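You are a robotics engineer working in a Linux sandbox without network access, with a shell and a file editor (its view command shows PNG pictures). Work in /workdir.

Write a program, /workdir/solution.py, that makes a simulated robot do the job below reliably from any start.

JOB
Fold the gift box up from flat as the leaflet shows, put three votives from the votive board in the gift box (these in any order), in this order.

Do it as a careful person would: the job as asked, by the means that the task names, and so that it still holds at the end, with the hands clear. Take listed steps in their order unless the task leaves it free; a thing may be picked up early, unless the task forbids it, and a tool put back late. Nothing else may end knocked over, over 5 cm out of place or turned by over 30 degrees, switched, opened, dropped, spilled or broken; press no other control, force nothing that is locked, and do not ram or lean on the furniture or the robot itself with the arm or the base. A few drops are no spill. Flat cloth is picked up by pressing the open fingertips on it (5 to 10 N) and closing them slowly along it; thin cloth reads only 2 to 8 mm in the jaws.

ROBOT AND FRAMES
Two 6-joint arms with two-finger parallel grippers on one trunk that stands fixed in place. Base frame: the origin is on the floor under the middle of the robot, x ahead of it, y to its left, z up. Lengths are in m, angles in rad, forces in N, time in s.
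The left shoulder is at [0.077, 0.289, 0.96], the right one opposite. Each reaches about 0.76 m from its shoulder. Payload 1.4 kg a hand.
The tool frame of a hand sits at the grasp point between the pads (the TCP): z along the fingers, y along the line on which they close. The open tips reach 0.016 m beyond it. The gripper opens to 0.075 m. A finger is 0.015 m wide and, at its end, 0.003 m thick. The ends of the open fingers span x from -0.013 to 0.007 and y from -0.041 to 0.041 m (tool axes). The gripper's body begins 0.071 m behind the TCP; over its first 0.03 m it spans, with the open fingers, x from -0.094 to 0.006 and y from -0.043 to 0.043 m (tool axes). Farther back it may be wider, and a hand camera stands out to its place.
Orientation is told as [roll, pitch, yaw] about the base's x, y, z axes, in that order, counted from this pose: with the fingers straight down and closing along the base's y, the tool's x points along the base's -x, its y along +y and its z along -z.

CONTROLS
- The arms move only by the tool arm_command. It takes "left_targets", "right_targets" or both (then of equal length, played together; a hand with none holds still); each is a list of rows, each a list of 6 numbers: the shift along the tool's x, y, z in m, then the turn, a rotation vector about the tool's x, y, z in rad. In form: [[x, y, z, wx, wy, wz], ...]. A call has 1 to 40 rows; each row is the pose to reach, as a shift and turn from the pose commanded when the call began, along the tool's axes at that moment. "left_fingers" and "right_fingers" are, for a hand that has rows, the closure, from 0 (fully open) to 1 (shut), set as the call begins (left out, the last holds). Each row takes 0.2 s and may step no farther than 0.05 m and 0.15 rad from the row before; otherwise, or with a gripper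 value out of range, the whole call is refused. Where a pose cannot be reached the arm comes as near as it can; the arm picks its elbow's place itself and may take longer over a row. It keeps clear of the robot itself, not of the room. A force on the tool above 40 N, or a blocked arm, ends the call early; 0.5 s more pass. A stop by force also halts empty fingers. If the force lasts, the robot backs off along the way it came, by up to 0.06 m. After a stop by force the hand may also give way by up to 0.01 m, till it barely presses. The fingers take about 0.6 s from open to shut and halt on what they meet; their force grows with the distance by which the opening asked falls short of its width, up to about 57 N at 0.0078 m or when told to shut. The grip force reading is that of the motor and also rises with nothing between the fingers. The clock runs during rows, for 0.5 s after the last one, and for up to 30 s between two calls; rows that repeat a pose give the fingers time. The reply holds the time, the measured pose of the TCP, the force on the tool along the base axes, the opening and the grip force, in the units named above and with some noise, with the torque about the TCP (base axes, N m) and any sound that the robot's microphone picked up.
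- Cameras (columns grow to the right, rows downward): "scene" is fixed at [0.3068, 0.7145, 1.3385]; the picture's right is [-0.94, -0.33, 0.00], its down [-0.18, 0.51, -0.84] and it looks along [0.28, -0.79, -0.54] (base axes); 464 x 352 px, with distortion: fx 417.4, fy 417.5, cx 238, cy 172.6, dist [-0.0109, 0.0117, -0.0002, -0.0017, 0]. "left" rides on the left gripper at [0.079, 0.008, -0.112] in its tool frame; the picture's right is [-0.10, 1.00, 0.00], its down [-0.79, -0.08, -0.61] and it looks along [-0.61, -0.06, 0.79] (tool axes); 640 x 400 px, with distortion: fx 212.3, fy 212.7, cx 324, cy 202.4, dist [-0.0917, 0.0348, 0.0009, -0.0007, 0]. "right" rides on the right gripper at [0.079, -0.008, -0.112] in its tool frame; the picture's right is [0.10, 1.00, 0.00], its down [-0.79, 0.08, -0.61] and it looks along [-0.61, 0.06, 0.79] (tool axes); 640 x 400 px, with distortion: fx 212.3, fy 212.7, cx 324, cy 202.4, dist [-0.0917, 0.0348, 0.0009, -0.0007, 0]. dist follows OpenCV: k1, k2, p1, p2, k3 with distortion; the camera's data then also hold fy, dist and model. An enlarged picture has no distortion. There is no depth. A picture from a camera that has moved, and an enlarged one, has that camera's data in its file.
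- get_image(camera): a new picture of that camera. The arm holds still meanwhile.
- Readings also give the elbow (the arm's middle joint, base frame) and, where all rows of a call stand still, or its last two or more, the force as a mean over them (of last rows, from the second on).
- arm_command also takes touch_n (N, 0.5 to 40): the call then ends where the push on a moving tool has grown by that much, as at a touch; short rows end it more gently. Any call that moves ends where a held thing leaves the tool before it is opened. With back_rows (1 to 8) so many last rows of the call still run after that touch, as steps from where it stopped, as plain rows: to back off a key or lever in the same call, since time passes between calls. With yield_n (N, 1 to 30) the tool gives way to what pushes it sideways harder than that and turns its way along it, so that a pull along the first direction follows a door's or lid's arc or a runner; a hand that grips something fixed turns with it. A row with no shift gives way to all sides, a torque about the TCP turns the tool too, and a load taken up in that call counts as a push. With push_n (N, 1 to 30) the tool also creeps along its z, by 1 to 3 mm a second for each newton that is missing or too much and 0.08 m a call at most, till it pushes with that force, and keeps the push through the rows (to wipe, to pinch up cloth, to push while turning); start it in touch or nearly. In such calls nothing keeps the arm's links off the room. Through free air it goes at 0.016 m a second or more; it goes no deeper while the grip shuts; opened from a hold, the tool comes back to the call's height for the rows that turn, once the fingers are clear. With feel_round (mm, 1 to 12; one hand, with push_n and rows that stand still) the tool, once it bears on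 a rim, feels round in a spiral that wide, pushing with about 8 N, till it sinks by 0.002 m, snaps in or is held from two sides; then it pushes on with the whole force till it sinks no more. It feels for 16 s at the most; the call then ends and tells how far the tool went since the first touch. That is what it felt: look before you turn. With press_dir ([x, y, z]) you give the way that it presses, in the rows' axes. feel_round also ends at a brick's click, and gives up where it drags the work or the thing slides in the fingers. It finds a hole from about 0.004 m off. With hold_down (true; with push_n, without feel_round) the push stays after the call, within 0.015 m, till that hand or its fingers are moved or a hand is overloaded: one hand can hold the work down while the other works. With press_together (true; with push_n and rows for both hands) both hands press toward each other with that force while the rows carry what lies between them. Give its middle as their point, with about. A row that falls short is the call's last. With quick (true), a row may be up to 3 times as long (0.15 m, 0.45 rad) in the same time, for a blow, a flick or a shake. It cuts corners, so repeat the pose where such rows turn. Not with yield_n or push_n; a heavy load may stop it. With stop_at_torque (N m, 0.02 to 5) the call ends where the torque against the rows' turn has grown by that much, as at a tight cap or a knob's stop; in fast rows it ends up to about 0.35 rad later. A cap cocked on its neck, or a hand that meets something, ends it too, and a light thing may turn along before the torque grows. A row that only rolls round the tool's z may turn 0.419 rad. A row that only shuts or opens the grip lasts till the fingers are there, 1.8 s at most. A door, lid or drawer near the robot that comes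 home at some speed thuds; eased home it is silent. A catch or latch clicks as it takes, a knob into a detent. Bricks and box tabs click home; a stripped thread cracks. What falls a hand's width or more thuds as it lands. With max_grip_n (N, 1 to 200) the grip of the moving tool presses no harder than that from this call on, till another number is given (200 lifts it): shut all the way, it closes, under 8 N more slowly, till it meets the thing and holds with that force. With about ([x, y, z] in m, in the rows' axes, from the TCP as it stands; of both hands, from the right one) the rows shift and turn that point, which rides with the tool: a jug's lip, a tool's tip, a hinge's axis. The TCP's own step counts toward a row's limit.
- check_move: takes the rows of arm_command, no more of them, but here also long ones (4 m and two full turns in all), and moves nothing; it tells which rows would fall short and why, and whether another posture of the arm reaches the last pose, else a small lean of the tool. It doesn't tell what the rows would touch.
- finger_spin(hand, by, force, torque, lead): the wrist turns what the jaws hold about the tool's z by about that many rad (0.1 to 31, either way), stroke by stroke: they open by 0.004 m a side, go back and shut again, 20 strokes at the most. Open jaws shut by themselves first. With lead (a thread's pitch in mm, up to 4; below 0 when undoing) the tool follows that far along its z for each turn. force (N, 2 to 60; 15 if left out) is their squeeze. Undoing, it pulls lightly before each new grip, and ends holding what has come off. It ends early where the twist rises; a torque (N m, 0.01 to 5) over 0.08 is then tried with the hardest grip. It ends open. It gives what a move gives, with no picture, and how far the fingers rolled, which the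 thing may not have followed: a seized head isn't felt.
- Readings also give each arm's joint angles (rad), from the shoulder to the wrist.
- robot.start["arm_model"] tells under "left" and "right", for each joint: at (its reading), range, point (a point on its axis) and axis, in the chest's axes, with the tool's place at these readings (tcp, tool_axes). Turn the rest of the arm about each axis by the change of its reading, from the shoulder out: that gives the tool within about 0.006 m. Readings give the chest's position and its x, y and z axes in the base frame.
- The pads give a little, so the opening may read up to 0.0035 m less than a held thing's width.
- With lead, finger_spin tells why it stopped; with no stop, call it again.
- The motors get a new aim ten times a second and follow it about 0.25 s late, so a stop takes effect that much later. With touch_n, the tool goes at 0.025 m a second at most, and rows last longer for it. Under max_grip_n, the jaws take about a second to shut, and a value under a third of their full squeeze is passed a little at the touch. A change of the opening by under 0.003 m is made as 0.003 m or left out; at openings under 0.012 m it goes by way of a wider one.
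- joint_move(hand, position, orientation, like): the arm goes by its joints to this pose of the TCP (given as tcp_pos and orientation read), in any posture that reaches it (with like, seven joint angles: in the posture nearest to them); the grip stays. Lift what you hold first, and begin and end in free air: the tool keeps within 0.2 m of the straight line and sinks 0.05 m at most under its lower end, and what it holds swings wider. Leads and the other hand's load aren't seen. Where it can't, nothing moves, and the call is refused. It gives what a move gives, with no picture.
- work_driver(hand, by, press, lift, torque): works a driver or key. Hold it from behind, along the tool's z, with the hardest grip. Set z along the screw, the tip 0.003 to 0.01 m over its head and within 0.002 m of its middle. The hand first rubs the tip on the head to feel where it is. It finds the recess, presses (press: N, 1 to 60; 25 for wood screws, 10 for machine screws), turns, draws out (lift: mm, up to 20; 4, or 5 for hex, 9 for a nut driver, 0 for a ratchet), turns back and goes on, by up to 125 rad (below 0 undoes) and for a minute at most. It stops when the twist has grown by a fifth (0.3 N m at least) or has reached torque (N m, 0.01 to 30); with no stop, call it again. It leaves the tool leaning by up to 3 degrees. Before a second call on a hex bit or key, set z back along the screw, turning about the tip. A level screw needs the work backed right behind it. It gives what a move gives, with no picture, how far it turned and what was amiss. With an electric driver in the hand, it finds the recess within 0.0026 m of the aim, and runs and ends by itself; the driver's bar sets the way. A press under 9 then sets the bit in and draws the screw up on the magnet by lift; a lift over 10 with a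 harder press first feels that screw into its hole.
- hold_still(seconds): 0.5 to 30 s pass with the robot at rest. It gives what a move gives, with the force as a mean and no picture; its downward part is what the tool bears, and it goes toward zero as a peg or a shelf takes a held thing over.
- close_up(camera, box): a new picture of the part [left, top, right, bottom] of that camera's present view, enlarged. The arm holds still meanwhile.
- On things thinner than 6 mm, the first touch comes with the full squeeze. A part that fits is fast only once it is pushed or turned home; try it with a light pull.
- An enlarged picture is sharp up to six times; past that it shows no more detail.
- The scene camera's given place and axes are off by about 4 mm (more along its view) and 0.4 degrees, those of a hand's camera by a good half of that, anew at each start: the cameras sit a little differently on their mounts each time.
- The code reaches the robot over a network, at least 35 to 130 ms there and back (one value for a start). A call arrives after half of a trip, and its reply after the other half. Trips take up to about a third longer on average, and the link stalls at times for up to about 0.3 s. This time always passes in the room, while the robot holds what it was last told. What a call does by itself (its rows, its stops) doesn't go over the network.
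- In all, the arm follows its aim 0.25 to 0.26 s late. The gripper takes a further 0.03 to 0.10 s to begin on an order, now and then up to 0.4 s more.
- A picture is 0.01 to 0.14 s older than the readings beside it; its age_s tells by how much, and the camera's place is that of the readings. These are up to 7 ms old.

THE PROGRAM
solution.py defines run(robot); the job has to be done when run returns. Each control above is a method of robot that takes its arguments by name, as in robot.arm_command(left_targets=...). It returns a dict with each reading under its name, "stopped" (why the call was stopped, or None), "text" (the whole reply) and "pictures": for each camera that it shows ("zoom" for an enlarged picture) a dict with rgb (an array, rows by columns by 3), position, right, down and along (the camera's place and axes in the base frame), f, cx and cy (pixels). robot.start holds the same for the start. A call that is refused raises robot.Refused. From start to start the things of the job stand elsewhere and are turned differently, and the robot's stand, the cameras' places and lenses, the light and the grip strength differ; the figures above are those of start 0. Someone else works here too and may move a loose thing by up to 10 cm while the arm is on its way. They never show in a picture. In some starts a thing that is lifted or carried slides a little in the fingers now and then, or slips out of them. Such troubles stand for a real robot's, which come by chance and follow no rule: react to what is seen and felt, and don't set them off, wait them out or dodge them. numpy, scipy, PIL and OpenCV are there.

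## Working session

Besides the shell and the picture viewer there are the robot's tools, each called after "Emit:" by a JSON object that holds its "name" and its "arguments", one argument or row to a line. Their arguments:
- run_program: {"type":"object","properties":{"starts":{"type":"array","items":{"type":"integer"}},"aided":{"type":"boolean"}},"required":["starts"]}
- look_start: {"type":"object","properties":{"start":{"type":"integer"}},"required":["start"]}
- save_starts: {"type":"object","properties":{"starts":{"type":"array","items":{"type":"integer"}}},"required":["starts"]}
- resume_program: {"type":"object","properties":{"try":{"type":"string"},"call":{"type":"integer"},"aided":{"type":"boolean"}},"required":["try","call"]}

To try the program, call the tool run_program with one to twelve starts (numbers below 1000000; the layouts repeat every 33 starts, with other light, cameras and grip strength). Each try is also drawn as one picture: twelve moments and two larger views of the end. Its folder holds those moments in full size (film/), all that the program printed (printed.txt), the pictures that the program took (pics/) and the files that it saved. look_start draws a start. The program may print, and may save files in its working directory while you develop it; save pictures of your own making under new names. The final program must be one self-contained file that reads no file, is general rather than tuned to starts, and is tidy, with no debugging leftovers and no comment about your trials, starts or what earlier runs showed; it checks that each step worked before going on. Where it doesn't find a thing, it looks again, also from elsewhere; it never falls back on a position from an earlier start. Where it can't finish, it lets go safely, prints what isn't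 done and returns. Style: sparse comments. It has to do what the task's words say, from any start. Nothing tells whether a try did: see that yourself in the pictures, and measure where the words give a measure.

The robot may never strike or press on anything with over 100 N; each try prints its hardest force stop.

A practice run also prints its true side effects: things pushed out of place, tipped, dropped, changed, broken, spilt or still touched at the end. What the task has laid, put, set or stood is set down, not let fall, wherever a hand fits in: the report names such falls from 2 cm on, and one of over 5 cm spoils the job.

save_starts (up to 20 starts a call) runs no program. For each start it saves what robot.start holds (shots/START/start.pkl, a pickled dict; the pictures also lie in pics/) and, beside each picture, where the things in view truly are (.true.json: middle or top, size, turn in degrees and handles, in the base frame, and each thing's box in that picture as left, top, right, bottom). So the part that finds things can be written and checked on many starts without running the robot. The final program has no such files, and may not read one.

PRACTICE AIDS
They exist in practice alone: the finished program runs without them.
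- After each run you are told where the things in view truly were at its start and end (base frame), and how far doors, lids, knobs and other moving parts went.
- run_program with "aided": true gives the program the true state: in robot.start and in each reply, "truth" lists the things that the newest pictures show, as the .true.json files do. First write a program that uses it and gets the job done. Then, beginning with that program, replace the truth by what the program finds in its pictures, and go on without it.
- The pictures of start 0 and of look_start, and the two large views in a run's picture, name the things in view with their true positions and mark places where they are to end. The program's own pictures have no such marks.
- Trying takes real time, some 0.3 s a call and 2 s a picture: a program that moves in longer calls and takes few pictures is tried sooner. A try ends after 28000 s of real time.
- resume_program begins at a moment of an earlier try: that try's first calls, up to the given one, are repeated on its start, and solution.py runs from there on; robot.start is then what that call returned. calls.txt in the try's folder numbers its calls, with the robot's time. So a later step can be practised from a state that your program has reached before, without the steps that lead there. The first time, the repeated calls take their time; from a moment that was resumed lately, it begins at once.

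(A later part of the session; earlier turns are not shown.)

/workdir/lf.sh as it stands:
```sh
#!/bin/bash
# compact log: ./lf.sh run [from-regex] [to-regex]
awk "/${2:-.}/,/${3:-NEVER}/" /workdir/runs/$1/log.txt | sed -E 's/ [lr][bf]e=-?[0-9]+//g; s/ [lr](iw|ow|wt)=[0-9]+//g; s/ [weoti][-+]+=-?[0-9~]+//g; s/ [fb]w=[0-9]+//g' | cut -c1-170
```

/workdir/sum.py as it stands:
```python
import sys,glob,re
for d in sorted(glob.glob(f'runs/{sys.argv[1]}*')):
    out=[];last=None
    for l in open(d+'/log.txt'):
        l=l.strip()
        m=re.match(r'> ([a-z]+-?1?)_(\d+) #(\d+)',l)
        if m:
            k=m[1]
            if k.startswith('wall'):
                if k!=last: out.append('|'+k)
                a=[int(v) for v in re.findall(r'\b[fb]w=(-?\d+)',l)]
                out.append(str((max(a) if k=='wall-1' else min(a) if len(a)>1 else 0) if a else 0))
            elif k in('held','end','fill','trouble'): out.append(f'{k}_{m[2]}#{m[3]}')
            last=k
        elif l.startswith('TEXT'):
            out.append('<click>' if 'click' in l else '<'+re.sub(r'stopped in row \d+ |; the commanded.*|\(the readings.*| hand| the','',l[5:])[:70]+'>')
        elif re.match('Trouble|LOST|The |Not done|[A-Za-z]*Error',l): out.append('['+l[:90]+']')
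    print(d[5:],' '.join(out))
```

Emit:
{"name": "run_program", "arguments": {
  "starts": [56,57,58,59,60,62,63,64,65,87],
  "aided": true
}}

```text
start 56: the program ran to its end; ended at 1152 s after 693 calls; force stops 1, the hardest at 40 N; side effects: none; picture: runs/097_start56/film.png
truly, at the start (base frame, m): gift box middle [0.432, 0.019, 0.741], turned -105.0 degrees; votive middle [0.434, -0.258, 0.769], turned -85.0 degrees; gift box inside top [0.436, 0.018, 0.743], turned -105.0 degrees; votive middle [0.521, -0.251, 0.769], turned -85.0 degrees; votive middle [0.347, -0.266, 0.769], turned -85.0 degrees; gift box right inner wall middle [0.383, -0.164, 0.741], turned to -0.0 degrees (shut 90.0, open 0.0); gift box front wall middle [0.352, 0.041, 0.741], turned to -0.0 degrees (shut 90.0, open 0.0); votive board middle [0.434, -0.258, 0.743], turned -85.0 degrees; gift box right front ear middle [0.321, -0.08, 0.741], turned to -0.0 degrees (shut 90.0, open 0.0); gift box right wall top middle [0.391, -0.135, 0.741], turned to -0.0 degrees (shut 90.0, open 0.0); gift box right outer wall middle [0.399, -0.107, 0.741], turned to 0.0 degrees (shut 90.0, open 0.0); gift box left front ear middle [0.386, 0.161, 0.741], turned to -0.0 degrees (shut 90.0, open 0.0); gift box right back ear middle [0.479, -0.123, 0.741], turned to 0.0 degrees (shut 90.0, open 0.0); gift box left outer wall middle [0.466, 0.144, 0.741], turned to 0.0 degrees (shut 90.0, open 0.0); gift box back wall middle [0.513, -0.003, 0.741], turned to -0.0 degrees (shut 90.0, open 0.0); gift box left wall top middle [0.474, 0.173, 0.741], turned to -0.0 degrees (shut 90.0, open 0.0)
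truly, at the end (base frame, m): gift box middle [0.369, -0.056, 0.741], turned 88.0 degrees; votive middle [0.366, 0.003, 0.766], turned -2.0 degrees; gift box inside top [0.365, -0.055, 0.743], turned 88.0 degrees; votive middle [0.364, -0.055, 0.766], turned 8.0 degrees; votive middle [0.365, -0.113, 0.766], turned 0.0 degrees; gift box left wall top middle [0.365, -0.156, 0.795], turned to 89.0 degrees (shut 90.0, open 0.0); votive board middle [0.434, -0.258, 0.743], turned -85.0 degrees; gift box left outer wall middle [0.365, -0.159, 0.768], turned to 89.5 degrees (shut 90.0, open 0.0); gift box left inner wall middle [0.365, -0.152, 0.769], turned to 90.2 degrees (shut 90.0, open 0.0); mailing box middle [0.571, 0.458, 0.762], turned 142.0 degrees; gift box back wall middle [0.312, -0.054, 0.768], turned to 90.2 degrees (shut 90.0, open 0.0); gift box front wall middle [0.426, -0.058, 0.768], turned to 89.4 degrees (shut 90.0, open 0.0); gift box right wall top middle [0.372, 0.045, 0.795], turned to 87.9 degrees (shut 90.0, open 0.0); gift box right outer wall middle [0.373, 0.048, 0.768], turned to 89.5 degrees (shut 90.0, open 0.0); gift box right inner wall middle [0.372, 0.041, 0.769], turned to 91.3 degrees (shut 90.0, open 0.0)
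truly, parts that move: gift box right inner wall turns from 90 (shut) to 0 (open) degrees: -0 at the start, -0.8 to 111.3 on the way, 91.3 at the end; gift box front wall turns from 90 (shut) to 0 (open) degrees: -0 at the start, -0 to 160.7 on the way, 89.4 at the end; gift box right front ear turns from 90 (shut) to 0 (open) degrees: -0 at the start, -66.3 to 151.4 on the way, 89.5 at the end; gift box right wall top turns from 90 (shut) to 0 (open) degrees: -0 at the start, -0 to 98.4 on the way, 87.9 at the end; gift box right outer wall turns from 90 (shut) to 0 (open) degrees: 0 at the start, -7.5 to 90.6 on the way, 89.5 at the end; gift box left front ear turns from 90 (shut) to 0 (open) degrees: -0 at the start, -66.3 to 152.9 on the way, 89.5 at the end; gift box right back ear turns from 90 (shut) to 0 (open) degrees: 0 at the start, -40 to 162.2 on the way, 89.5 at the end; gift box left outer wall turns from 90 (shut) to 0 (open) degrees: 0 at the start, -1.7 to 90.5 on the way, 89.5 at the end

start 57: the program ran to its end; ended at 927 s after 566 calls; force stops 0; side effects: none; picture: runs/097_start57/film.png
truly, at the start (base frame, m): gift box middle [0.384, 0.117, 0.741], turned -118.0 degrees; votive middle [0.511, -0.206, 0.769], turned 81.0 degrees; gift box inside top [0.387, 0.115, 0.743], turned -118.0 degrees; votive middle [0.339, -0.179, 0.769], turned 81.0 degrees; votive middle [0.425, -0.192, 0.769], turned 81.0 degrees; gift box right front ear middle [0.253, 0.046, 0.741], turned to -0.0 degrees (shut 90.0, open 0.0); gift box front wall middle [0.311, 0.157, 0.741], turned to -0.0 degrees (shut 90.0, open 0.0); gift box right outer wall middle [0.322, 0.003, 0.741], turned to 0.0 degrees (shut 90.0, open 0.0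); gift box right wall top middle [0.308, -0.023, 0.741], turned to -0.0 degrees (shut 90.0, open 0.0); gift box right inner wall middle [0.294, -0.049, 0.741], turned to -0.0 degrees (shut 90.0, open 0.0); gift box right back ear middle [0.397, -0.031, 0.741], turned to 0.0 degrees (shut 90.0, open 0.0); gift box left front ear middle [0.371, 0.266, 0.741], turned to -0.0 degrees (shut 90.0, open 0.0); gift box back wall middle [0.457, 0.078, 0.741], turned to -0.0 degrees (shut 90.0, open 0.0); gift box left outer wall middle [0.446, 0.232, 0.741], turned to 0.0 degrees (shut 90.0, open 0.0); gift box left wall top middle [0.46, 0.258, 0.741], turned to -0.0 degrees (shut 90.0, open 0.0); gift box left back ear middle [0.515, 0.188, 0.741], turned to 0.0 degrees (shut 90.0, open 0.0)
truly, at the end (base frame, m): gift box middle [0.382, 0.051, 0.741], turned 87.0 degrees; votive middle [0.381, 0.108, 0.766], turned 141.0 degrees; gift box inside top [0.378, 0.051, 0.743], turned 87.0 degrees; votive middle [0.379, 0.051, 0.766], turned 159.0 degrees; votive middle [0.377, -0.009, 0.766], turned 159.0 degrees; mailing box middle [0.461, 0.504, 0.762], turned 60.0 degrees; votive board middle [0.425, -0.192, 0.743], turned 81.0 degrees; gift box right wall top middle [0.387, 0.151, 0.795], turned to 88.8 degrees (shut 90.0, open 0.0); gift box right outer wall middle [0.387, 0.154, 0.768], turned to 89.5 degrees (shut 90.0, open 0.0); gift box right inner wall middle [0.386, 0.147, 0.769], turned to 90.4 degrees (shut 90.0, open 0.0); gift box left wall top middle [0.378, -0.049, 0.795], turned to 90.1 degrees (shut 90.0, open 0.0); gift box right front ear middle [0.419, 0.149, 0.767], turned to 89.5 degrees (shut 90.0, open 0.0); gift box left outer wall middle [0.377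, -0.053, 0.768], turned to 89.5 degrees (shut 90.0, open 0.0); gift box left inner wall middle [0.378, -0.046, 0.768], turned to 89.1 degrees (shut 90.0, open 0.0); gift box back wall middle [0.326, 0.053, 0.768], turned to 90.3 degrees (shut 90.0, open 0.0); gift box front wall middle [0.439, 0.048, 0.768], turned to 89.4 degrees (shut 90.0, open 0.0)
truly, parts that move: gift box right front ear turns from 90 (shut) to 0 (open) degrees: -0 at the start, -70.2 to 169.7 on the way, 89.5 at the end; gift box front wall turns from 90 (shut) to 0 (open) degrees: -0 at the start, -0 to 161.5 on the way, 89.4 at the end; gift box right outer wall turns from 90 (shut) to 0 (open) degrees: 0 at the start, -4.9 to 90.5 on the way, 89.5 at the end; gift box right wall top turns from 90 (shut) to 0 (open) degrees: -0 at the start, -0 to 100 on the way, 88.8 at the end; gift box right inner wall turns from 90 (shut) to 0 (open) degrees: -0 at the start, -0 to 108.8 on the way, 90.4 at the end; gift box right back ear turns from 90 (shut) to 0 (open) degrees: 0 at the start, -37.3 to 172 on the way, 89.5 at the end; gift box left front ear turns from 90 (shut) to 0 (open) degrees: -0 at the start, -70.2 to 168.5 on the way, 89.5 at the end; gift box back wall turns from 90 (shut) to 0 (open) degrees: -0 at the start, -0 to 151.9 on the way, 90.3 at the end

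start 58: the program ran to its end; ended at 911 s after 580 calls; force stops 0; side effects: none; picture: runs/097_start58/film.png
truly, at the start (base frame, m): gift box middle [0.466, 0.145, 0.741], turned -114.0 degrees; votive middle [0.337, -0.118, 0.769], turned 86.0 degrees; gift box inside top [0.47, 0.143, 0.743], turned -114.0 degrees; votive middle [0.424, -0.125, 0.769], turned 86.0 degrees; votive middle [0.51, -0.131, 0.769], turned 86.0 degrees; votive board middle [0.424, -0.125, 0.743], turned 86.0 degrees; gift box right front ear middle [0.341, 0.064, 0.741], turned to -0.0 degrees (shut 90.0, open 0.0); gift box right inner wall middle [0.389, -0.028, 0.741], turned to -0.0 degrees (shut 90.0, open 0.0); gift box right wall top middle [0.401, -0.001, 0.741], turned to -0.0 degrees (shut 90.0, open 0.0); gift box front wall middle [0.39, 0.179, 0.741], turned to -0.0 degrees (shut 90.0, open 0.0); gift box right outer wall middle [0.413, 0.026, 0.741], turned to 0.0 degrees (shut 90.0, open 0.0); gift box right back ear middle [0.49, -0.002, 0.741], turned to -0.0 degrees (shut 90.0, open 0.0); gift box left front ear middle [0.442, 0.292, 0.741], turned to 0.0 degrees (shut 90.0, open 0.0); gift box back wall middle [0.542, 0.111, 0.741], turned to -0.0 degrees (shut 90.0, open 0.0); gift box left outer wall middle [0.519, 0.264, 0.741], turned to 0.0 degrees (shut 90.0, open 0.0); gift box left wall top middle [0.531, 0.291, 0.741], turned to -0.0 degrees (shut 90.0, open 0.0)
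truly, at the end (base frame, m): gift box middle [0.388, 0.059, 0.741], turned 88.0 degrees; votive middle [0.389, 0.118, 0.766], turned 135.0 degrees; gift box inside top [0.384, 0.059, 0.743], turned 88.0 degrees; votive middle [0.386, 0.06, 0.766], turned 153.0 degrees; votive middle [0.387, 0.008, 0.766], turned 123.0 degrees; gift box right wall top middle [0.391, 0.159, 0.795], turned to 90.0 degrees (shut 90.0, open 0.0); votive board middle [0.423, -0.125, 0.743], turned 86.0 degrees; gift box right outer wall middle [0.391, 0.163, 0.768], turned to 89.5 degrees (shut 90.0, open 0.0); mailing box middle [0.532, 0.571, 0.762], turned 101.0 degrees; gift box right inner wall middle [0.391, 0.155, 0.768], turned to 89.2 degrees (shut 90.0, open 0.0); gift box left wall top middle [0.385, -0.041, 0.795], turned to 89.0 degrees (shut 90.0, open 0.0); gift box left outer wall middle [0.385, -0.045, 0.768], turned to 89.5 degrees (shut 90.0, open 0.0); gift box left inner wall middle [0.385, -0.037, 0.769], turned to 90.2 degrees (shut 90.0, open 0.0); gift box back wall middle [0.332, 0.061, 0.768], turned to 89.8 degrees (shut 90.0, open 0.0); gift box front wall middle [0.445, 0.057, 0.768], turned to 89.4 degrees (shut 90.0, open 0.0)
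truly, parts that move: gift box right front ear turns from 90 (shut) to 0 (open) degrees: -0 at the start, -48.8 to 172 on the way, 89.5 at the end; gift box right inner wall turns from 90 (shut) to 0 (open) degrees: -0 at the start, -0 to 106.6 on the way, 89.2 at the end; gift box right wall top turns from 90 (shut) to 0 (open) degrees: -0 at the start, -0 to 100 on the way, 90 at the end; gift box front wall turns from 90 (shut) to 0 (open) degrees: -0 at the start, -0 to 155.2 on the way, 89.4 at the end; gift box right outer wall turns from 90 (shut) to 0 (open) degrees: 0 at the start, -5.9 to 90.5 on the way, 89.5 at the end; gift box right back ear turns from 90 (shut) to 0 (open) degrees: -0 at the start, -77.2 to 172 on the way, 89.5 at the end; gift box left front ear turns from 90 (shut) to 0 (open) degrees: 0 at the start, -48.8 to 167.7 on the way, 89.5 at the end; gift box back wall turns from 90 (shut) to 0 (open) degrees: -0 at the start, -0 to 162.9 on the way, 89.8 at the end

start 59: the program ran to its end; ended at 40 s after 24 calls; force stops 0; side effects: none; picture: runs/097_start59/film.png
truly, at the start (base frame, m): gift box middle [0.458, 0.017, 0.741], turned 124.0 degrees; votive middle [0.538, -0.289, 0.769], turned -78.0 degrees; gift box inside top [0.455, 0.014, 0.743], turned 124.0 degrees; votive middle [0.623, -0.27, 0.769], turned -78.0 degrees; votive middle [0.453, -0.307, 0.769], turned -78.0 degrees; gift box right back ear middle [0.321, 0.075, 0.741], turned to -0.0 degrees (shut 90.0, open 0.0); gift box back wall middle [0.389, -0.03, 0.741], turned to -0.0 degrees (shut 90.0, open 0.0); gift box right outer wall middle [0.386, 0.125, 0.741], turned to 0.0 degrees (shut 90.0, open 0.0); gift box right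 wall top middle [0.369, 0.149, 0.741], turned to -0.0 degrees (shut 90.0, open 0.0); gift box right inner wall middle [0.353, 0.174, 0.741], turned to -0.0 degrees (shut 90.0, open 0.0); gift box left back ear middle [0.46, -0.132, 0.741], turned to 0.0 degrees (shut 90.0, open 0.0); gift box right front ear middle [0.456, 0.166, 0.741], turned to 0.0 degrees (shut 90.0, open 0.0); votive board middle [0.538, -0.289, 0.743], turned -78.0 degrees; gift box front wall middle [0.527, 0.063, 0.741], turned to -0.0 degrees (shut 90.0, open 0.0); gift box left outer wall middle [0.53, -0.091, 0.741], turned to 0.0 degrees (shut 90.0, open 0.0); gift box left wall top middle [0.547, -0.116, 0.741], turned to -0.0 degrees (shut 90.0, open 0.0)
truly, at the end (base frame, m): gift box middle [0.458, 0.017, 0.741], turned 124.0 degrees; votive middle [0.538, -0.289, 0.769], turned -78.0 degrees; gift box inside top [0.455, 0.014, 0.743], turned 124.0 degrees; votive middle [0.623, -0.27, 0.769], turned -78.0 degrees; votive middle [0.453, -0.307, 0.769], turned -78.0 degrees; mailing box middle [0.554, 0.429, 0.762], turned 22.0 degrees; votive board middle [0.538, -0.289, 0.743], turned -78.0 degrees; gift box right inner wall middle [0.353, 0.174, 0.741], turned to -0.0 degrees (shut 90.0, open 0.0); gift box left back ear middle [0.46, -0.132, 0.741], turned to 0.0 degrees (shut 90.0, open 0.0); gift box right wall top middle [0.369, 0.149, 0.741], turned to -0.0 degrees (shut 90.0, open 0.0); gift box right front ear middle [0.456, 0.166, 0.741], turned to 0.0 degrees (shut 90.0, open 0.0); gift box right outer wall middle [0.386, 0.125, 0.741], turned to 0.0 degrees (shut 90.0, open 0.0); gift box back wall middle [0.389, -0.03, 0.741], turned to -0.0 degrees (shut 90.0,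 open 0.0); gift box left inner wall middle [0.563, -0.141, 0.741], turned to -0.0 degrees (shut 90.0, open 0.0); gift box left wall top middle [0.547, -0.116, 0.741], turned to -0.0 degrees (shut 90.0, open 0.0); gift box right back ear middle [0.321, 0.075, 0.741], turned to -0.0 degrees (shut 90.0, open 0.0)
truly, parts that move: gift box right back ear turns from 90 (shut) to 0 (open) degrees: -0 at the start, -0 to -0 on the way, -0 at the end; gift box back wall turns from 90 (shut) to 0 (open) degrees: -0 at the start, -0 to -0 on the way, -0 at the end; gift box right outer wall turns from 90 (shut) to 0 (open) degrees: 0 at the start, 0 to 0 on the way, 0 at the end; gift box right wall top turns from 90 (shut) to 0 (open) degrees: -0 at the start, -0 to -0 on the way, -0 at the end; gift box right inner wall turns from 90 (shut) to 0 (open) degrees: -0 at the start, -0 to -0 on the way, -0 at the end; gift box left back ear turns from 90 (shut) to 0 (open) degrees: 0 at the start, 0 to 0 on the way, 0 at the end; gift box right front ear turns from 90 (shut) to 0 (open) degrees: 0 at the start, 0 to 0 on the way, 0 at the end; gift box front wall turns from 90 (shut) to 0 (open) degrees: -0 at the start, -0 to -0 on the way, -0 at the end

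start 60: the program ran to its end; ended at 879 s after 558 calls; force stops 0; side effects: none; picture: runs/097_start60/film.png
truly, at the start (base frame, m): gift box middle [0.373, 0.209, 0.741], turned -72.0 degrees; votive middle [0.535, -0.173, 0.769], turned -100.0 degrees; gift box inside top [0.377, 0.21, 0.743], turned -72.0 degrees; votive middle [0.449, -0.157, 0.769], turned -100.0 degrees; votive middle [0.364, -0.141, 0.769], turned -100.0 degrees; gift box front wall middle [0.294, 0.183, 0.741], turned to -0.0 degrees (shut 90.0, open 0.0); gift box right front ear middle [0.333, 0.065, 0.741], turned to -0.0 degrees (shut 90.0, open 0.0); gift box right outer wall middle [0.412, 0.085, 0.741], turned to 0.0 degrees (shut 90.0, open 0.0); gift box right wall top middle [0.422, 0.057, 0.741], turned to -0.0 degrees (shut 90.0, open 0.0); gift box right inner wall middle [0.43, 0.029, 0.741], turned to -0.0 degrees (shut 90.0, open 0.0); gift box left front ear middle [0.257, 0.303, 0.741], turned to -0.0 degrees (shut 90.0, open 0.0); gift box back wall middle [0.452, 0.234, 0.741], turned to -0.0 degrees (shut 90.0, open 0.0); gift box right back ear middle [0.489, 0.115, 0.741], turned to -0.0 degrees (shut 90.0, open 0.0); votive board middle [0.449, -0.157, 0.743], turned -100.0 degrees; gift box left outer wall middle [0.333, 0.333, 0.741], turned to 0.0 degrees (shut 90.0, open 0.0); gift box left wall top middle [0.324, 0.361, 0.741], turned to -0.0 degrees (shut 90.0, open 0.0)
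truly, at the end (base frame, m): gift box middle [0.355, 0.061, 0.741], turned 89.0 degrees; votive middle [0.354, 0.122, 0.766], turned -41.0 degrees; gift box inside top [0.351, 0.062, 0.743], turned 89.0 degrees; votive middle [0.352, 0.068, 0.766], turned -24.0 degrees; votive middle [0.35, 0.007, 0.766], turned -22.0 degrees; mailing box middle [0.42, 0.539, 0.762], turned -108.0 degrees; gift box right wall top middle [0.357, 0.162, 0.795], turned to 90.2 degrees (shut 90.0, open 0.0); votive board middle [0.449, -0.157, 0.743], turned -100.0 degrees; gift box right outer wall middle [0.357, 0.165, 0.768], turned to 89.5 degrees (shut 90.0, open 0.0); gift box right inner wall middle [0.357, 0.158, 0.768], turned to 89.0 degrees (shut 90.0, open 0.0); gift box right front ear middle [0.389, 0.161, 0.767], turned to 89.5 degrees (shut 90.0, open 0.0); gift box left wall top middle [0.353, -0.039, 0.795], turned to 89.6 degrees (shut 90.0, open 0.0); gift box left outer wall middle [0.353, -0.042, 0.768], turned to 89.5 degrees (shut 90.0, open 0.0); gift box left inner wall middle [0.353, -0.035, 0.769], turned to 89.7 degrees (shut 90.0, open 0.0); gift box back wall middle [0.299, 0.063, 0.768], turned to 90.3 degrees (shut 90.0, open 0.0); gift box front wall middle [0.412, 0.06, 0.768], turned to 89.4 degrees (shut 90.0, open 0.0)
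truly, parts that move: gift box front wall turns from 90 (shut) to 0 (open) degrees: -0 at the start, -0 to 162.1 on the way, 89.4 at the end; gift box right front ear turns from 90 (shut) to 0 (open) degrees: -0 at the start, -71.7 to 169.3 on the way, 89.5 at the end; gift box right outer wall turns from 90 (shut) to 0 (open) degrees: 0 at the start, 0 to 90.5 on the way, 89.5 at the end; gift box right wall top turns from 90 (shut) to 0 (open) degrees: -0 at the start, -0 to 100.1 on the way, 90.2 at the end; gift box right inner wall turns from 90 (shut) to 0 (open) degrees: -0 at the start, -0 to 106.1 on the way, 89 at the end; gift box left front ear turns from 90 (shut) to 0 (open) degrees: -0 at the start, -71.7 to 172 on the way, 89.5 at the end; gift box back wall turns from 90 (shut) to 0 (open) degrees: -0 at the start, -0 to 156.1 on the way, 90.3 at the end; gift box right back ear turns from 90 (shut) to 0 (open) degrees: -0 at the start, -50 to 172 on the way, 89.5 at the end

start 62: the program ran to its end; ended at 970 s after 628 calls; force stops 2, the hardest at 40 N; side effects: none; picture: runs/097_start62/film.png
truly, at the start (base frame, m): gift box middle [0.503, 0.163, 0.741], turned -84.0 degrees; votive middle [0.545, -0.14, 0.769], turned -50.0 degrees; gift box inside top [0.507, 0.164, 0.743], turned -84.0 degrees; votive middle [0.612, -0.084, 0.769], turned -50.0 degrees; votive middle [0.478, -0.196, 0.769], turned -50.0 degrees; gift box front wall middle [0.42, 0.155, 0.741], turned to -0.0 degrees (shut 90.0, open 0.0); gift box right front ear middle [0.435, 0.031, 0.741], turned to -0.0 degrees (shut 90.0, open 0.0); gift box left front ear middle [0.409, 0.279, 0.741], turned to -0.0 degrees (shut 90.0, open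 0.0); gift box right outer wall middle [0.517, 0.034, 0.741], turned to 0.0 degrees (shut 90.0, open 0.0); gift box left outer wall middle [0.49, 0.293, 0.741], turned to 0.0 degrees (shut 90.0, open 0.0); gift box right wall top middle [0.52, 0.004, 0.741], turned to -0.0 degrees (shut 90.0, open 0.0); gift box left wall top middle [0.486, 0.322, 0.741], turned to -0.0 degrees (shut 90.0, open 0.0); gift box right inner wall middle [0.523, -0.025, 0.741], turned to -0.0 degrees (shut 90.0, open 0.0); gift box left inner wall middle [0.483, 0.352, 0.741], turned to -0.0 degrees (shut 90.0, open 0.0); gift box back wall middle [0.586, 0.172, 0.741], turned to -0.0 degrees (shut 90.0, open 0.0); gift box right back ear middle [0.597, 0.048, 0.741], turned to -0.0 degrees (shut 90.0, open 0.0)
truly, at the end (base frame, m): gift box middle [0.453, 0.027, 0.741], turned 88.0 degrees; votive middle [0.449, 0.082, 0.766], turned 12.0 degrees; gift box inside top [0.449, 0.027, 0.743], turned 88.0 degrees; votive middle [0.451, 0.026, 0.766], turned 18.0 degrees; votive middle [0.437, -0.043, 0.766], turned 8.0 degrees; gift box left wall top middle [0.448, -0.073, 0.795], turned to 89.5 degrees (shut 90.0, open 0.0); gift box left outer wall middle [0.448, -0.076, 0.768], turned to 89.5 degrees (shut 90.0, open 0.0); gift box left inner wall middle [0.449, -0.069, 0.769], turned to 89.7 degrees (shut 90.0, open 0.0); gift box right wall top middle [0.457, 0.127, 0.795], turned to 88.4 degrees (shut 90.0, open 0.0); gift box right outer wall middle [0.457, 0.13, 0.768], turned to 89.5 degrees (shut 90.0, open 0.0); gift box right inner wall middle [0.457, 0.123, 0.769], turned to 90.8 degrees (shut 90.0, open 0.0); votive board middle [0.545, -0.14, 0.743], turned -50.0 degrees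; mailing box middle [0.591, 0.602, 0.762], turned -136.0 degrees; gift box back wall middle [0.396, 0.029, 0.768], turned to 90.5 degrees (shut 90.0, open 0.0)
truly, parts that move: gift box front wall turns from 90 (shut) to 0 (open) degrees: -0 at the start, -0 to 156.3 on the way, 89.6 at the end; gift box right front ear turns from 90 (shut) to 0 (open) degrees: -0 at the start, -51.6 to 169.4 on the way, 89.5 at the end; gift box left front ear turns from 90 (shut) to 0 (open) degrees: -0 at the start, -51.6 to 172 on the way, 89.5 at the end; gift box right outer wall turns from 90 (shut) to 0 (open) degrees: 0 at the start, -4.7 to 90.6 on the way, 89.5 at the end; gift box left outer wall turns from 90 (shut) to 0 (open) degrees: 0 at the start, 0 to 90.6 on the way, 89.5 at the end; gift box right wall top turns from 90 (shut) to 0 (open) degrees: -0 at the start, -0 to 100.1 on the way, 88.4 at the end; gift box left wall top turns from 90 (shut) to 0 (open) degrees: -0 at the start, -0 to 99.7 on the way, 89.5 at the end; gift box right inner wall turns from 90 (shut) to 0 (open) degrees: -0 at the start, -0 to 110.3 on the way, 90.8 at the end

start 63: the program ran to its end; ended at 922 s after 551 calls; force stops 0; side effects: none; picture: runs/097_start63/film.png
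truly, at the start (base frame, m): gift box middle [0.42, 0.187, 0.741], turned -118.0 degrees; votive middle [0.391, -0.147, 0.769], turned -76.0 degrees; gift box inside top [0.424, 0.186, 0.743], turned -118.0 degrees; votive middle [0.475, -0.126, 0.769], turned -76.0 degrees; votive middle [0.56, -0.106, 0.769], turned -76.0 degrees; gift box front wall middle [0.347, 0.227, 0.741], turned to -0.0 degrees (shut 90.0, open 0.0); gift box right front ear middle [0.289, 0.116, 0.741], turned to 0.0 degrees (shut 90.0, open 0.0); gift box right outer wall middle [0.359, 0.073, 0.741], turned to 0.0 degrees (shut 90.0, open 0.0); gift box right wall top middle [0.345, 0.047, 0.741], turned to -0.0 degrees (shut 90.0, open 0.0); gift box back wall middle [0.493, 0.148, 0.741], turned to -0.0 degrees (shut 90.0, open 0.0); gift box right inner wall middle [0.331, 0.021, 0.741], turned to -0.0 degrees (shut 90.0, open 0.0); gift box right back ear middle [0.433, 0.039, 0.741], turned to -0.0 degrees (shut 90.0, open 0.0); gift box left front ear middle [0.407, 0.336, 0.741], turned to -0.0 degrees (shut 90.0, open 0.0); gift box left outer wall middle [0.482, 0.302, 0.741], turned to 0.0 degrees (shut 90.0, open 0.0); gift box left wall top middle [0.496, 0.328, 0.741], turned to -0.0 degrees (shut 90.0, open 0.0); gift box left back ear middle [0.551, 0.259, 0.741], turned to 0.0 degrees (shut 90.0, open 0.0)
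truly, at the end (base frame, m): gift box middle [0.369, 0.06, 0.741], turned 88.0 degrees; votive middle [0.37, 0.12, 0.766], turned -18.0 degrees; gift box inside top [0.365, 0.061, 0.743], turned 88.0 degrees; votive middle [0.366, 0.065, 0.766], turned -5.0 degrees; votive middle [0.36, 0.0, 0.766], turned -7.0 degrees; mailing box middle [0.485, 0.551, 0.762], turned 54.0 degrees; gift box right wall top middle [0.372, 0.161, 0.795], turned to 90.2 degrees (shut 90.0, open 0.0); gift box right outer wall middle [0.372, 0.164, 0.768], turned to 89.5 degrees (shut 90.0, open 0.0); gift box right inner wall middle [0.372, 0.157, 0.768], turned to 89.1 degrees (shut 90.0, open 0.0); gift box left wall top middle [0.365, -0.04, 0.795], turned to 90.4 degrees (shut 90.0, open 0.0); gift box right front ear middle [0.404, 0.159, 0.767], turned to 89.5 degrees (shut 90.0, open 0.0); votive board middle [0.475, -0.126, 0.743], turned -77.0 degrees; gift box left outer wall middle [0.365, -0.043, 0.768], turned to 89.5 degrees (shut 90.0, open 0.0); gift box left inner wall middle [0.365, -0.036, 0.768], turned to 88.8 degrees (shut 90.0, open 0.0); gift box back wall middle [0.312, 0.062, 0.768], turned to 89.9 degrees (shut 90.0, open 0.0); gift box front wall middle [0.425, 0.058, 0.768], turned to 89.4 degrees (shut 90.0, open 0.0)
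truly, parts that move: gift box front wall turns from 90 (shut) to 0 (open) degrees: -0 at the start, -0 to 149.6 on the way, 89.4 at the end; gift box right front ear turns from 90 (shut) to 0 (open) degrees: 0 at the start, -28 to 172 on the way, 89.5 at the end; gift box right outer wall turns from 90 (shut) to 0 (open) degrees: 0 at the start, -3.6 to 90.6 on the way, 89.5 at the end; gift box right wall top turns from 90 (shut) to 0 (open) degrees: -0 at the start, -0 to 100 on the way, 90.2 at the end; gift box back wall turns from 90 (shut) to 0 (open) degrees: -0 at the start, -0 to 163 on the way, 89.9 at the end; gift box right inner wall turns from 90 (shut) to 0 (open) degrees: -0 at the start, -0 to 108.3 on the way, 89.1 at the end; gift box right back ear turns from 90 (shut) to 0 (open) degrees: -0 at the start, -78.3 to 172 on the way, 89.5 at the end; gift box left front ear turns from 90 (shut) to 0 (open) degrees: -0 at the start, -28 to 169.8 on the way, 89.5 at the end

start 64: the program ran to its end; ended at 976 s after 623 calls; force stops 1, the hardest at 40 N; side effects: none; picture: runs/097_start64/film.png
truly, at the start (base frame, m): gift box middle [0.5, 0.14, 0.741], turned 104.0 degrees; votive middle [0.563, -0.167, 0.769], turned -92.0 degrees; gift box inside top [0.496, 0.139, 0.743], turned 104.0 degrees; votive middle [0.476, -0.165, 0.769], turned -92.0 degrees; votive middle [0.65, -0.17, 0.769], turned -92.0 degrees; gift box back wall middle [0.42, 0.12, 0.741], turned to -0.0 degrees (shut 90.0, open 0.0); gift box right back ear middle [0.391, 0.241, 0.741], turned to -0.0 degrees (shut 90.0, open 0.0); gift box left back ear middle [0.452, -0.001, 0.741], turned to 0.0 degrees (shut 90.0, open 0.0); gift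 box right outer wall middle [0.469, 0.266, 0.741], turned to 0.0 degrees (shut 90.0, open 0.0); gift box right wall top middle [0.461, 0.295, 0.741], turned to -0.0 degrees (shut 90.0, open 0.0); gift box right inner wall middle [0.454, 0.323, 0.741], turned to -0.0 degrees (shut 90.0, open 0.0); gift box left outer wall middle [0.532, 0.014, 0.741], turned to 0.0 degrees (shut 90.0, open 0.0); gift box front wall middle [0.581, 0.16, 0.741], turned to -0.0 degrees (shut 90.0, open 0.0); gift box left wall top middle [0.54, -0.015, 0.741], turned to -0.0 degrees (shut 90.0, open 0.0); gift box right front ear middle [0.549, 0.281, 0.741], turned to -0.0 degrees (shut 90.0, open 0.0); gift box left inner wall middle [0.547, -0.043, 0.741], turned to -0.0 degrees (shut 90.0, open 0.0)
truly, at the end (base frame, m): gift box middle [0.438, 0.002, 0.741], turned -91.0 degrees; votive middle [0.439, 0.064, 0.766], turned -19.0 degrees; votive middle [0.436, 0.007, 0.766], turned -20.0 degrees; votive middle [0.428, -0.055, 0.766], turned -9.0 degrees; gift box right wall top middle [0.437, -0.098, 0.795], turned to 89.4 degrees (shut 90.0, open 0.0); gift box right outer wall middle [0.437, -0.102, 0.768], turned to 89.5 degrees (shut 90.0, open 0.0); gift box right inner wall middle [0.437, -0.094, 0.769], turned to 89.8 degrees (shut 90.0, open 0.0); mailing box middle [0.506, 0.591, 0.762], turned -130.0 degrees; votive board middle [0.563, -0.167, 0.743], turned -92.0 degrees; gift box left wall top middle [0.44, 0.102, 0.795], turned to 88.5 degrees (shut 90.0, open 0.0); gift box front wall middle [0.382, 0.003, 0.768], turned to 90.7 degrees (shut 90.0, open 0.0); gift box left outer wall middle [0.44, 0.106, 0.768], turned to 89.5 degrees (shut 90.0, open 0.0); gift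 box left inner wall middle [0.44, 0.098, 0.769], turned to 90.7 degrees (shut 90.0, open 0.0); gift box back wall middle [0.495, 0.001, 0.768], turned to 89.8 degrees (shut 90.0, open 0.0)
truly, parts that move: gift box back wall turns from 90 (shut) to 0 (open) degrees: -0 at the start, -0 to 154 on the way, 89.8 at the end; gift box right back ear turns from 90 (shut) to 0 (open) degrees: -0 at the start, -44.8 to 166.4 on the way, 89.5 at the end; gift box left back ear turns from 90 (shut) to 0 (open) degrees: 0 at the start, -44.8 to 166.5 on the way, 89.5 at the end; gift box right outer wall turns from 90 (shut) to 0 (open) degrees: 0 at the start, 0 to 90.5 on the way, 89.5 at the end; gift box right wall top turns from 90 (shut) to 0 (open) degrees: -0 at the start, -0 to 99.5 on the way, 89.4 at the end; gift box right inner wall turns from 90 (shut) to 0 (open) degrees: -0 at the start, -0 to 110.3 on the way, 89.8 at the end; gift box left outer wall turns from 90 (shut) to 0 (open) degrees: 0 at the start, -3.7 to 90.5 on the way, 89.5 at the end; gift box front wall turns from 90 (shut) to 0 (open) degrees: -0 at the start, -0 to 152.2 on the way, 90.7 at the end

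start 65: the program ran to its end; ended at 979 s after 609 calls; force stops 1, the hardest at 40 N; side effects: none; picture: runs/097_start65/film.png
truly, at the start (base frame, m): gift box middle [0.439, 0.152, 0.741], turned -109.0 degrees; votive middle [0.543, -0.26, 0.769], turned -147.0 degrees; gift box inside top [0.443, 0.151, 0.743], turned -109.0 degrees; votive middle [0.496, -0.187, 0.769], turned -147.0 degrees; votive middle [0.449, -0.114, 0.769], turned -147.0 degrees; gift box front wall middle [0.36, 0.178, 0.741], turned to -0.0 degrees (shut 90.0, open 0.0); gift box right front ear middle [0.322, 0.06, 0.741], turned to -0.0 degrees (shut 90.0, open 0.0); gift box left front ear middle [0.401, 0.296, 0.741], turned to -0.0 degrees (shut 90.0, open 0.0); gift box right outer wall middle [0.398, 0.029, 0.741], turned to 0.0 degrees (shut 90.0, open 0.0); gift box left outer wall middle [0.48, 0.275, 0.741], turned to 0.0 degrees (shut 90.0, open 0.0); gift box back wall middle [0.518, 0.125, 0.741], turned to -0.0 degrees (shut 90.0, open 0.0); gift box right wall top middle [0.388, 0.0, 0.741], turned to -0.0 degrees (shut 90.0, open 0.0); gift box left wall top middle [0.49, 0.303, 0.741], turned to -0.0 degrees (shut 90.0, open 0.0); gift box right inner wall middle [0.379, -0.027, 0.741], turned to -0.0 degrees (shut 90.0, open 0.0); gift box right back ear middle [0.477, 0.008, 0.741], turned to 0.0 degrees (shut 90.0, open 0.0); gift box left back ear middle [0.556, 0.244, 0.741], turned to 0.0 degrees (shut 90.0, open 0.0)
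truly, at the end (base frame, m): gift box middle [0.371, 0.049, 0.741], turned 88.0 degrees; votive middle [0.375, 0.107, 0.766], turned -89.0 degrees; votive middle [0.369, 0.055, 0.766], turned -69.0 degrees; votive middle [0.367, -0.004, 0.766], turned -62.0 degrees; mailing box middle [0.428, 0.579, 0.762], turned 85.0 degrees; gift box right wall top middle [0.375, 0.149, 0.795], turned to 89.4 degrees (shut 90.0, open 0.0); gift box right outer wall middle [0.375, 0.153, 0.768], turned to 89.5 degrees (shut 90.0, open 0.0); votive board middle [0.496, -0.187, 0.743], turned -147.0 degrees; gift box left wall top middle [0.367, -0.051, 0.795], turned to 90.4 degrees (shut 90.0, open 0.0); gift box right inner wall middle [0.375, 0.146, 0.769], turned to 89.9 degrees (shut 90.0, open 0.0); gift box left outer wall middle [0.367, -0.054, 0.768], turned to 89.5 degrees (shut 90.0, open 0.0); gift box back wall middle [0.314, 0.052, 0.768], turned to 90.0 degrees (shut 90.0, open 0.0); gift box front wall middle [0.428, 0.047, 0.768], turned to 89.4 degrees (shut 90.0, open 0.0)
truly, parts that move: gift box front wall turns from 90 (shut) to 0 (open) degrees: -0 at the start, -0 to 159.3 on the way, 89.4 at the end; gift box right front ear turns from 90 (shut) to 0 (open) degrees: -0 at the start, -61.3 to 171.7 on the way, 89.5 at the end; gift box left front ear turns from 90 (shut) to 0 (open) degrees: -0 at the start, -61.3 to 171.9 on the way, 89.5 at the end; gift box right outer wall turns from 90 (shut) to 0 (open) degrees: 0 at the start, -4.1 to 90.5 on the way, 89.5 at the end; gift box left outer wall turns from 90 (shut) to 0 (open) degrees: 0 at the start, 0 to 90.5 on the way, 89.5 at the end; gift box back wall turns from 90 (shut) to 0 (open) degrees: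 -0 at the start, -0 to 153.1 on the way, 90 at the end; gift box right wall top turns from 90 (shut) to 0 (open) degrees: -0 at the start, -0 to 100 on the way, 89.4 at the end; gift box left wall top turns from 90 (shut) to 0 (open) degrees: -0 at the start, -0 to 98.6 on the way, 90.4 at the end

start 87: the program ran to its end; ended at 1136 s after 688 calls; force stops 0; side effects: none; picture: runs/097_start87/film.png
truly, at the start (base frame, m): gift box middle [0.488, 0.06, 0.741], turned -88.0 degrees; votive middle [0.445, -0.266, 0.769], turned -78.0 degrees; gift box inside top [0.492, 0.061, 0.743], turned -88.0 degrees; votive middle [0.615, -0.23, 0.769], turned -78.0 degrees; votive middle [0.53, -0.248, 0.769], turned -78.0 degrees; gift box front wall middle [0.405, 0.058, 0.741], turned to -0.0 degrees (shut 90.0, open 0.0); gift box left front ear middle [0.403, 0.182, 0.741], turned to -0.0 degrees (shut 90.0, open 0.0); gift box right front ear middle [0.41, -0.067, 0.741], turned to -0.0 degrees (shut 90.0, open 0.0); gift box left outer wall middle [0.484, 0.19, 0.741], turned to 0.0 degrees (shut 90.0, open 0.0); gift box right outer wall middle [0.492, -0.069, 0.741], turned to 0.0 degrees (shut 90.0, open 0.0); gift box left wall top middle [0.483, 0.22, 0.741], turned to -0.0 degrees (shut 90.0, open 0.0); gift box right wall top middle [0.493, -0.099, 0.741], turned to -0.0 degrees (shut 90.0, open 0.0); gift box left inner wall middle [0.482, 0.25, 0.741], turned to -0.0 degrees (shut 90.0, open 0.0); gift box right inner wall middle [0.494, -0.129, 0.741], turned to -0.0 degrees (shut 90.0, open 0.0); gift box back wall middle [0.571, 0.063, 0.741], turned to -0.0 degrees (shut 90.0, open 0.0); gift box left back ear middle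 [0.566, 0.188, 0.741], turned to 0.0 degrees (shut 90.0, open 0.0)
truly, at the end (base frame, m): gift box middle [0.435, -0.008, 0.741], turned 88.0 degrees; votive middle [0.43, 0.033, 0.766], turned 6.0 degrees; gift box inside top [0.431, -0.008, 0.743], turned 88.0 degrees; votive middle [0.431, -0.022, 0.766], turned 14.0 degrees; votive middle [0.43, -0.074, 0.766], turned 5.0 degrees; mailing box middle [0.536, 0.424, 0.762], turned 7.0 degrees; gift box left wall top middle [0.431, -0.108, 0.795], turned to 90.4 degrees (shut 90.0, open 0.0); gift box left outer wall middle [0.431, -0.112, 0.768], turned to 89.5 degrees (shut 90.0, open 0.0); gift box left inner wall middle [0.431, -0.104, 0.768], turned to 88.8 degrees (shut 90.0, open 0.0); votive board middle [0.53, -0.248, 0.743], turned -78.0 degrees; gift box right wall top middle [0.44, 0.092, 0.795], turned to 89.2 degrees (shut 90.0, open 0.0); gift box right outer wall middle [0.44, 0.095, 0.768], turned to 89.5 degrees (shut 90.0, open 0.0); gift box right inner wall middle [0.439, 0.088, 0.769], turned to 90.0 degrees (shut 90.0, open 0.0); gift box back wall middle [0.379, -0.006, 0.768], turned to 89.8 degrees (shut 90.0, open 0.0)
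truly, parts that move: gift box front wall turns from 90 (shut) to 0 (open) degrees: -0 at the start, -0 to 153.3 on the way, 89.4 at the end; gift box left front ear turns from 90 (shut) to 0 (open) degrees: -0 at the start, -42.6 to 164.6 on the way, 89.5 at the end; gift box right front ear turns from 90 (shut) to 0 (open) degrees: -0 at the start, -42.6 to 154.3 on the way, 89.5 at the end; gift box left outer wall turns from 90 (shut) to 0 (open) degrees: 0 at the start, -1.9 to 90.5 on the way, 89.5 at the end; gift box right outer wall turns from 90 (shut) to 0 (open) degrees: 0 at the start, -3.6 to 90.5 on the way, 89.5 at the end; gift box left wall top turns from 90 (shut) to 0 (open) degrees: -0 at the start, -0 to 98.9 on the way, 90.4 at the end; gift box right wall top turns from 90 (shut) to 0 (open) degrees: -0 at the start, -0 to 98.8 on the way, 89.2 at the end; gift box left inner wall turns from 90 (shut) to 0 (open) degrees: -0 at the start, -0 to 104.7 on the way, 88.8 at the end
```

```bash
cd /workdir; python3 sum.py 097 | cut -c1-420; ./lf.sh 097_start59 | head -30
```

```text
097_start56 |wall-1 14 23 28 <(left): force on tool passed its limit at 40 N > 33 59 77 88 |wall1 0 7 19 24 29 35 60 85 held_1#310 <left out of reach, approached as far as arm can: row 5 (row 5: arm wou> [Trouble in closing the first end: an arm fell short of its aim] trouble_1#312 held_2#335 <left out of reach, approached as far as arm can: row 5 (row 5: arm wou> <click> end_1#411 held_3#442 <left out of reach, appr
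097_start57 |wall-1 14 21 27 32 61 78 89 |wall1 13 21 26 32 60 84 held_1#280 <click> end_1#358 held_2#398 <click> end_2#464 fill_1#485 fill_2#511 fill_3#536 fill_4#564 [The box is folded and holds three votives.]
097_start58 |wall-1 14 23 28 59 76 86 |wall1 0 0 4 17 24 28 57 83 89 held_1#310 <(left): held thing left tool> <click> end_1#385 held_2#413 <click> end_2#478 fill_1#500 fill_2#525 fill_3#548 fill_4#578 [The box is folded and holds three votives.]
097_start59 [Trouble in finding the flat box and the votives: a place is out of the left arm's reach] trouble_1#8 [Trouble in finding the flat box and the votives: a place is out of the left arm's reach] trouble_2#19
097_start60 |wall-1 14 22 27 33 60 78 91 |wall1 11 17 24 30 60 86 held_1#290 <click> end_1#365 held_2#387 <click> end_2#454 fill_1#476 fill_2#503 fill_3#529 fill_4#556 [The box is folded and holds three votives.]
097_start62 |wall-1 16 22 28 <(left): force on tool passed its limit at 40 N > <(left): force on tool passed its limit at 40 N > 30 35 64 78 87 |wall1 13 19 23 27 32 49 86 held_1#338 <(left): held thing left tool> <click> end_1#415 held_2#444 <click> <right out of reach, approached as far as arm can: row 1 (row 1: arm ca> end_2#520 fill_1#542 fill_2#570 fill_3#596 fill_4#626 [The box is folded and holds three votives
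097_start63 |wall-1 15 23 29 56 81 |wall1 14 22 27 34 60 83 83 held_1#264 <click> end_1#337 held_2#369 <click> end_2#436 fill_1#469 fill_2#496 fill_3#520 fill_4#549 [The box is folded and holds three votives.]
097_start64 |wall-1 14 22 28 <(left): force on tool passed its limit at 40 N > 32 60 76 86 |wall1 0 0 3 14 22 26 32 57 84 held_1#340 <click> end_1#419 held_2#450 <click> end_2#515 fill_1#537 fill_2#563 fill_3#595 fill_4#621 [The box is folded and holds three votives.]
097_start65 |wall-1 13 20 25 29 60 77 88 |wall1 10 16 <(left): force on tool passed its limit at 40 N > 16 22 25 33 58 83 held_1#322 <click> end_1#393 held_2#425 <click> end_2#492 fill_1#524 fill_2#553 fill_3#582 fill_4#607 [The box is folded and holds three votives.]
097_start87 |wall-1 12 20 26 29 59 77 86 |wall1 12 19 22 26 57 87 held_1#276 <click> end_1#351 held_2#383 <click> end_2#446 fill_1#467 fill_2#497 fill_3#527 fill_4#553 fill_5#580 fill_6#607 fill_7#634 fill_8#660 fill_9#686 [The box is folded and holds three votives.]
  look#3 l 129 s0.04 0.459 0.027 0.737 -53.5  | T  box 0.458 0.017 124
  look#6 l 156 s0.03 0.456 0.024 0.734 -55.1  | T  box 0.458 0.017 124
  look#8 l 120 s0.02 0.454 0.023 0.739 -56.0  | T  box 0.458 0.017 124
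Trouble in finding the flat box and the votives: a place is out of the left arm's reach
 ~~~~~~~~~~~~~~^^^^^^^^^^^^^^^^^^^^^^^^^^^^^^^^^^^^^^^^^^^^^^^^^^^^^^^^^^^^^^^^^^^^^^^^^^^^^^^^^^^^^^^^^^^^^^^^^^^^^^^^^^^^^^^
  File "solution.py", line 758, in calibrate
    self.fly(side, arm.eased(hand(self.box.frame, *stand)), fingers={side: WIDE}, max_grip_n=200)
    ~~~~~~~~^^^^^^^^^^^^^^^^^^^^^^^^^^^^^^^^^^^^^^^^^^^^^^^^^^^^^^^^^^^^^^^^^^^^^^^^^^^^^^^^^^^^^
  File "solution.py", line 636, in fly
    return self.send({side: self.arms[side].flight(T)}, 1, **options)
                            ~~~~~~~~~~~~~~~~~~~~~~^^^
  File "solution.py", line 556, in flight
    raise Trouble(f"a place is out of the {self.side} arm's reach")
<run_path>.Trouble: a place is out of the left arm's reach

> trouble_1 #8 clicks 0  box 0.458 0.017 124
  look#15 l 178 s0.05 0.451 0.025 0.734 -56.1  | T  box 0.458 0.017 124
  look#17 l 163 s0.03 0.449 0.022 0.735 -56.0  | T  box 0.458 0.017 124
  look#19 l 121 s0.02 0.448 0.023 0.735 -56.1  | T  box 0.458 0.017 124
Trouble in finding the flat box and the votives: a place is out of the left arm's reach
 ~~~~~~~~~~~~~~^^^^^^^^^^^^^^^^^^^^^^^^^^^^^^^^^^^^^^^^^^^^^^^^^^^^^^^^^^^^^^^^^^^^^^^^^^^^^^^^^^^^^^^^^^^^^^^^^^^^^^^^^^^^^^^
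  File "solution.py", line 758, in calibrate
    self.fly(side, arm.eased(hand(self.box.frame, *stand)), fingers={side: WIDE}, max_grip_n=200)
    ~~~~~~~~^^^^^^^^^^^^^^^^^^^^^^^^^^^^^^^^^^^^^^^^^^^^^^^^^^^^^^^^^^^^^^^^^^^^^^^^^^^^^^^^^^^^^
  File "solution.py", line 636, in fly
    return self.send({side: self.arms[side].flight(T)}, 1, **options)
                            ~~~~~~~~~~~~~~~~~~~~~~^^^
  File "solution.py", line 556, in flight
    raise Trouble(f"a place is out of the {self.side} arm's reach")
<run_path>.Trouble: a place is out of the left arm's reach
```

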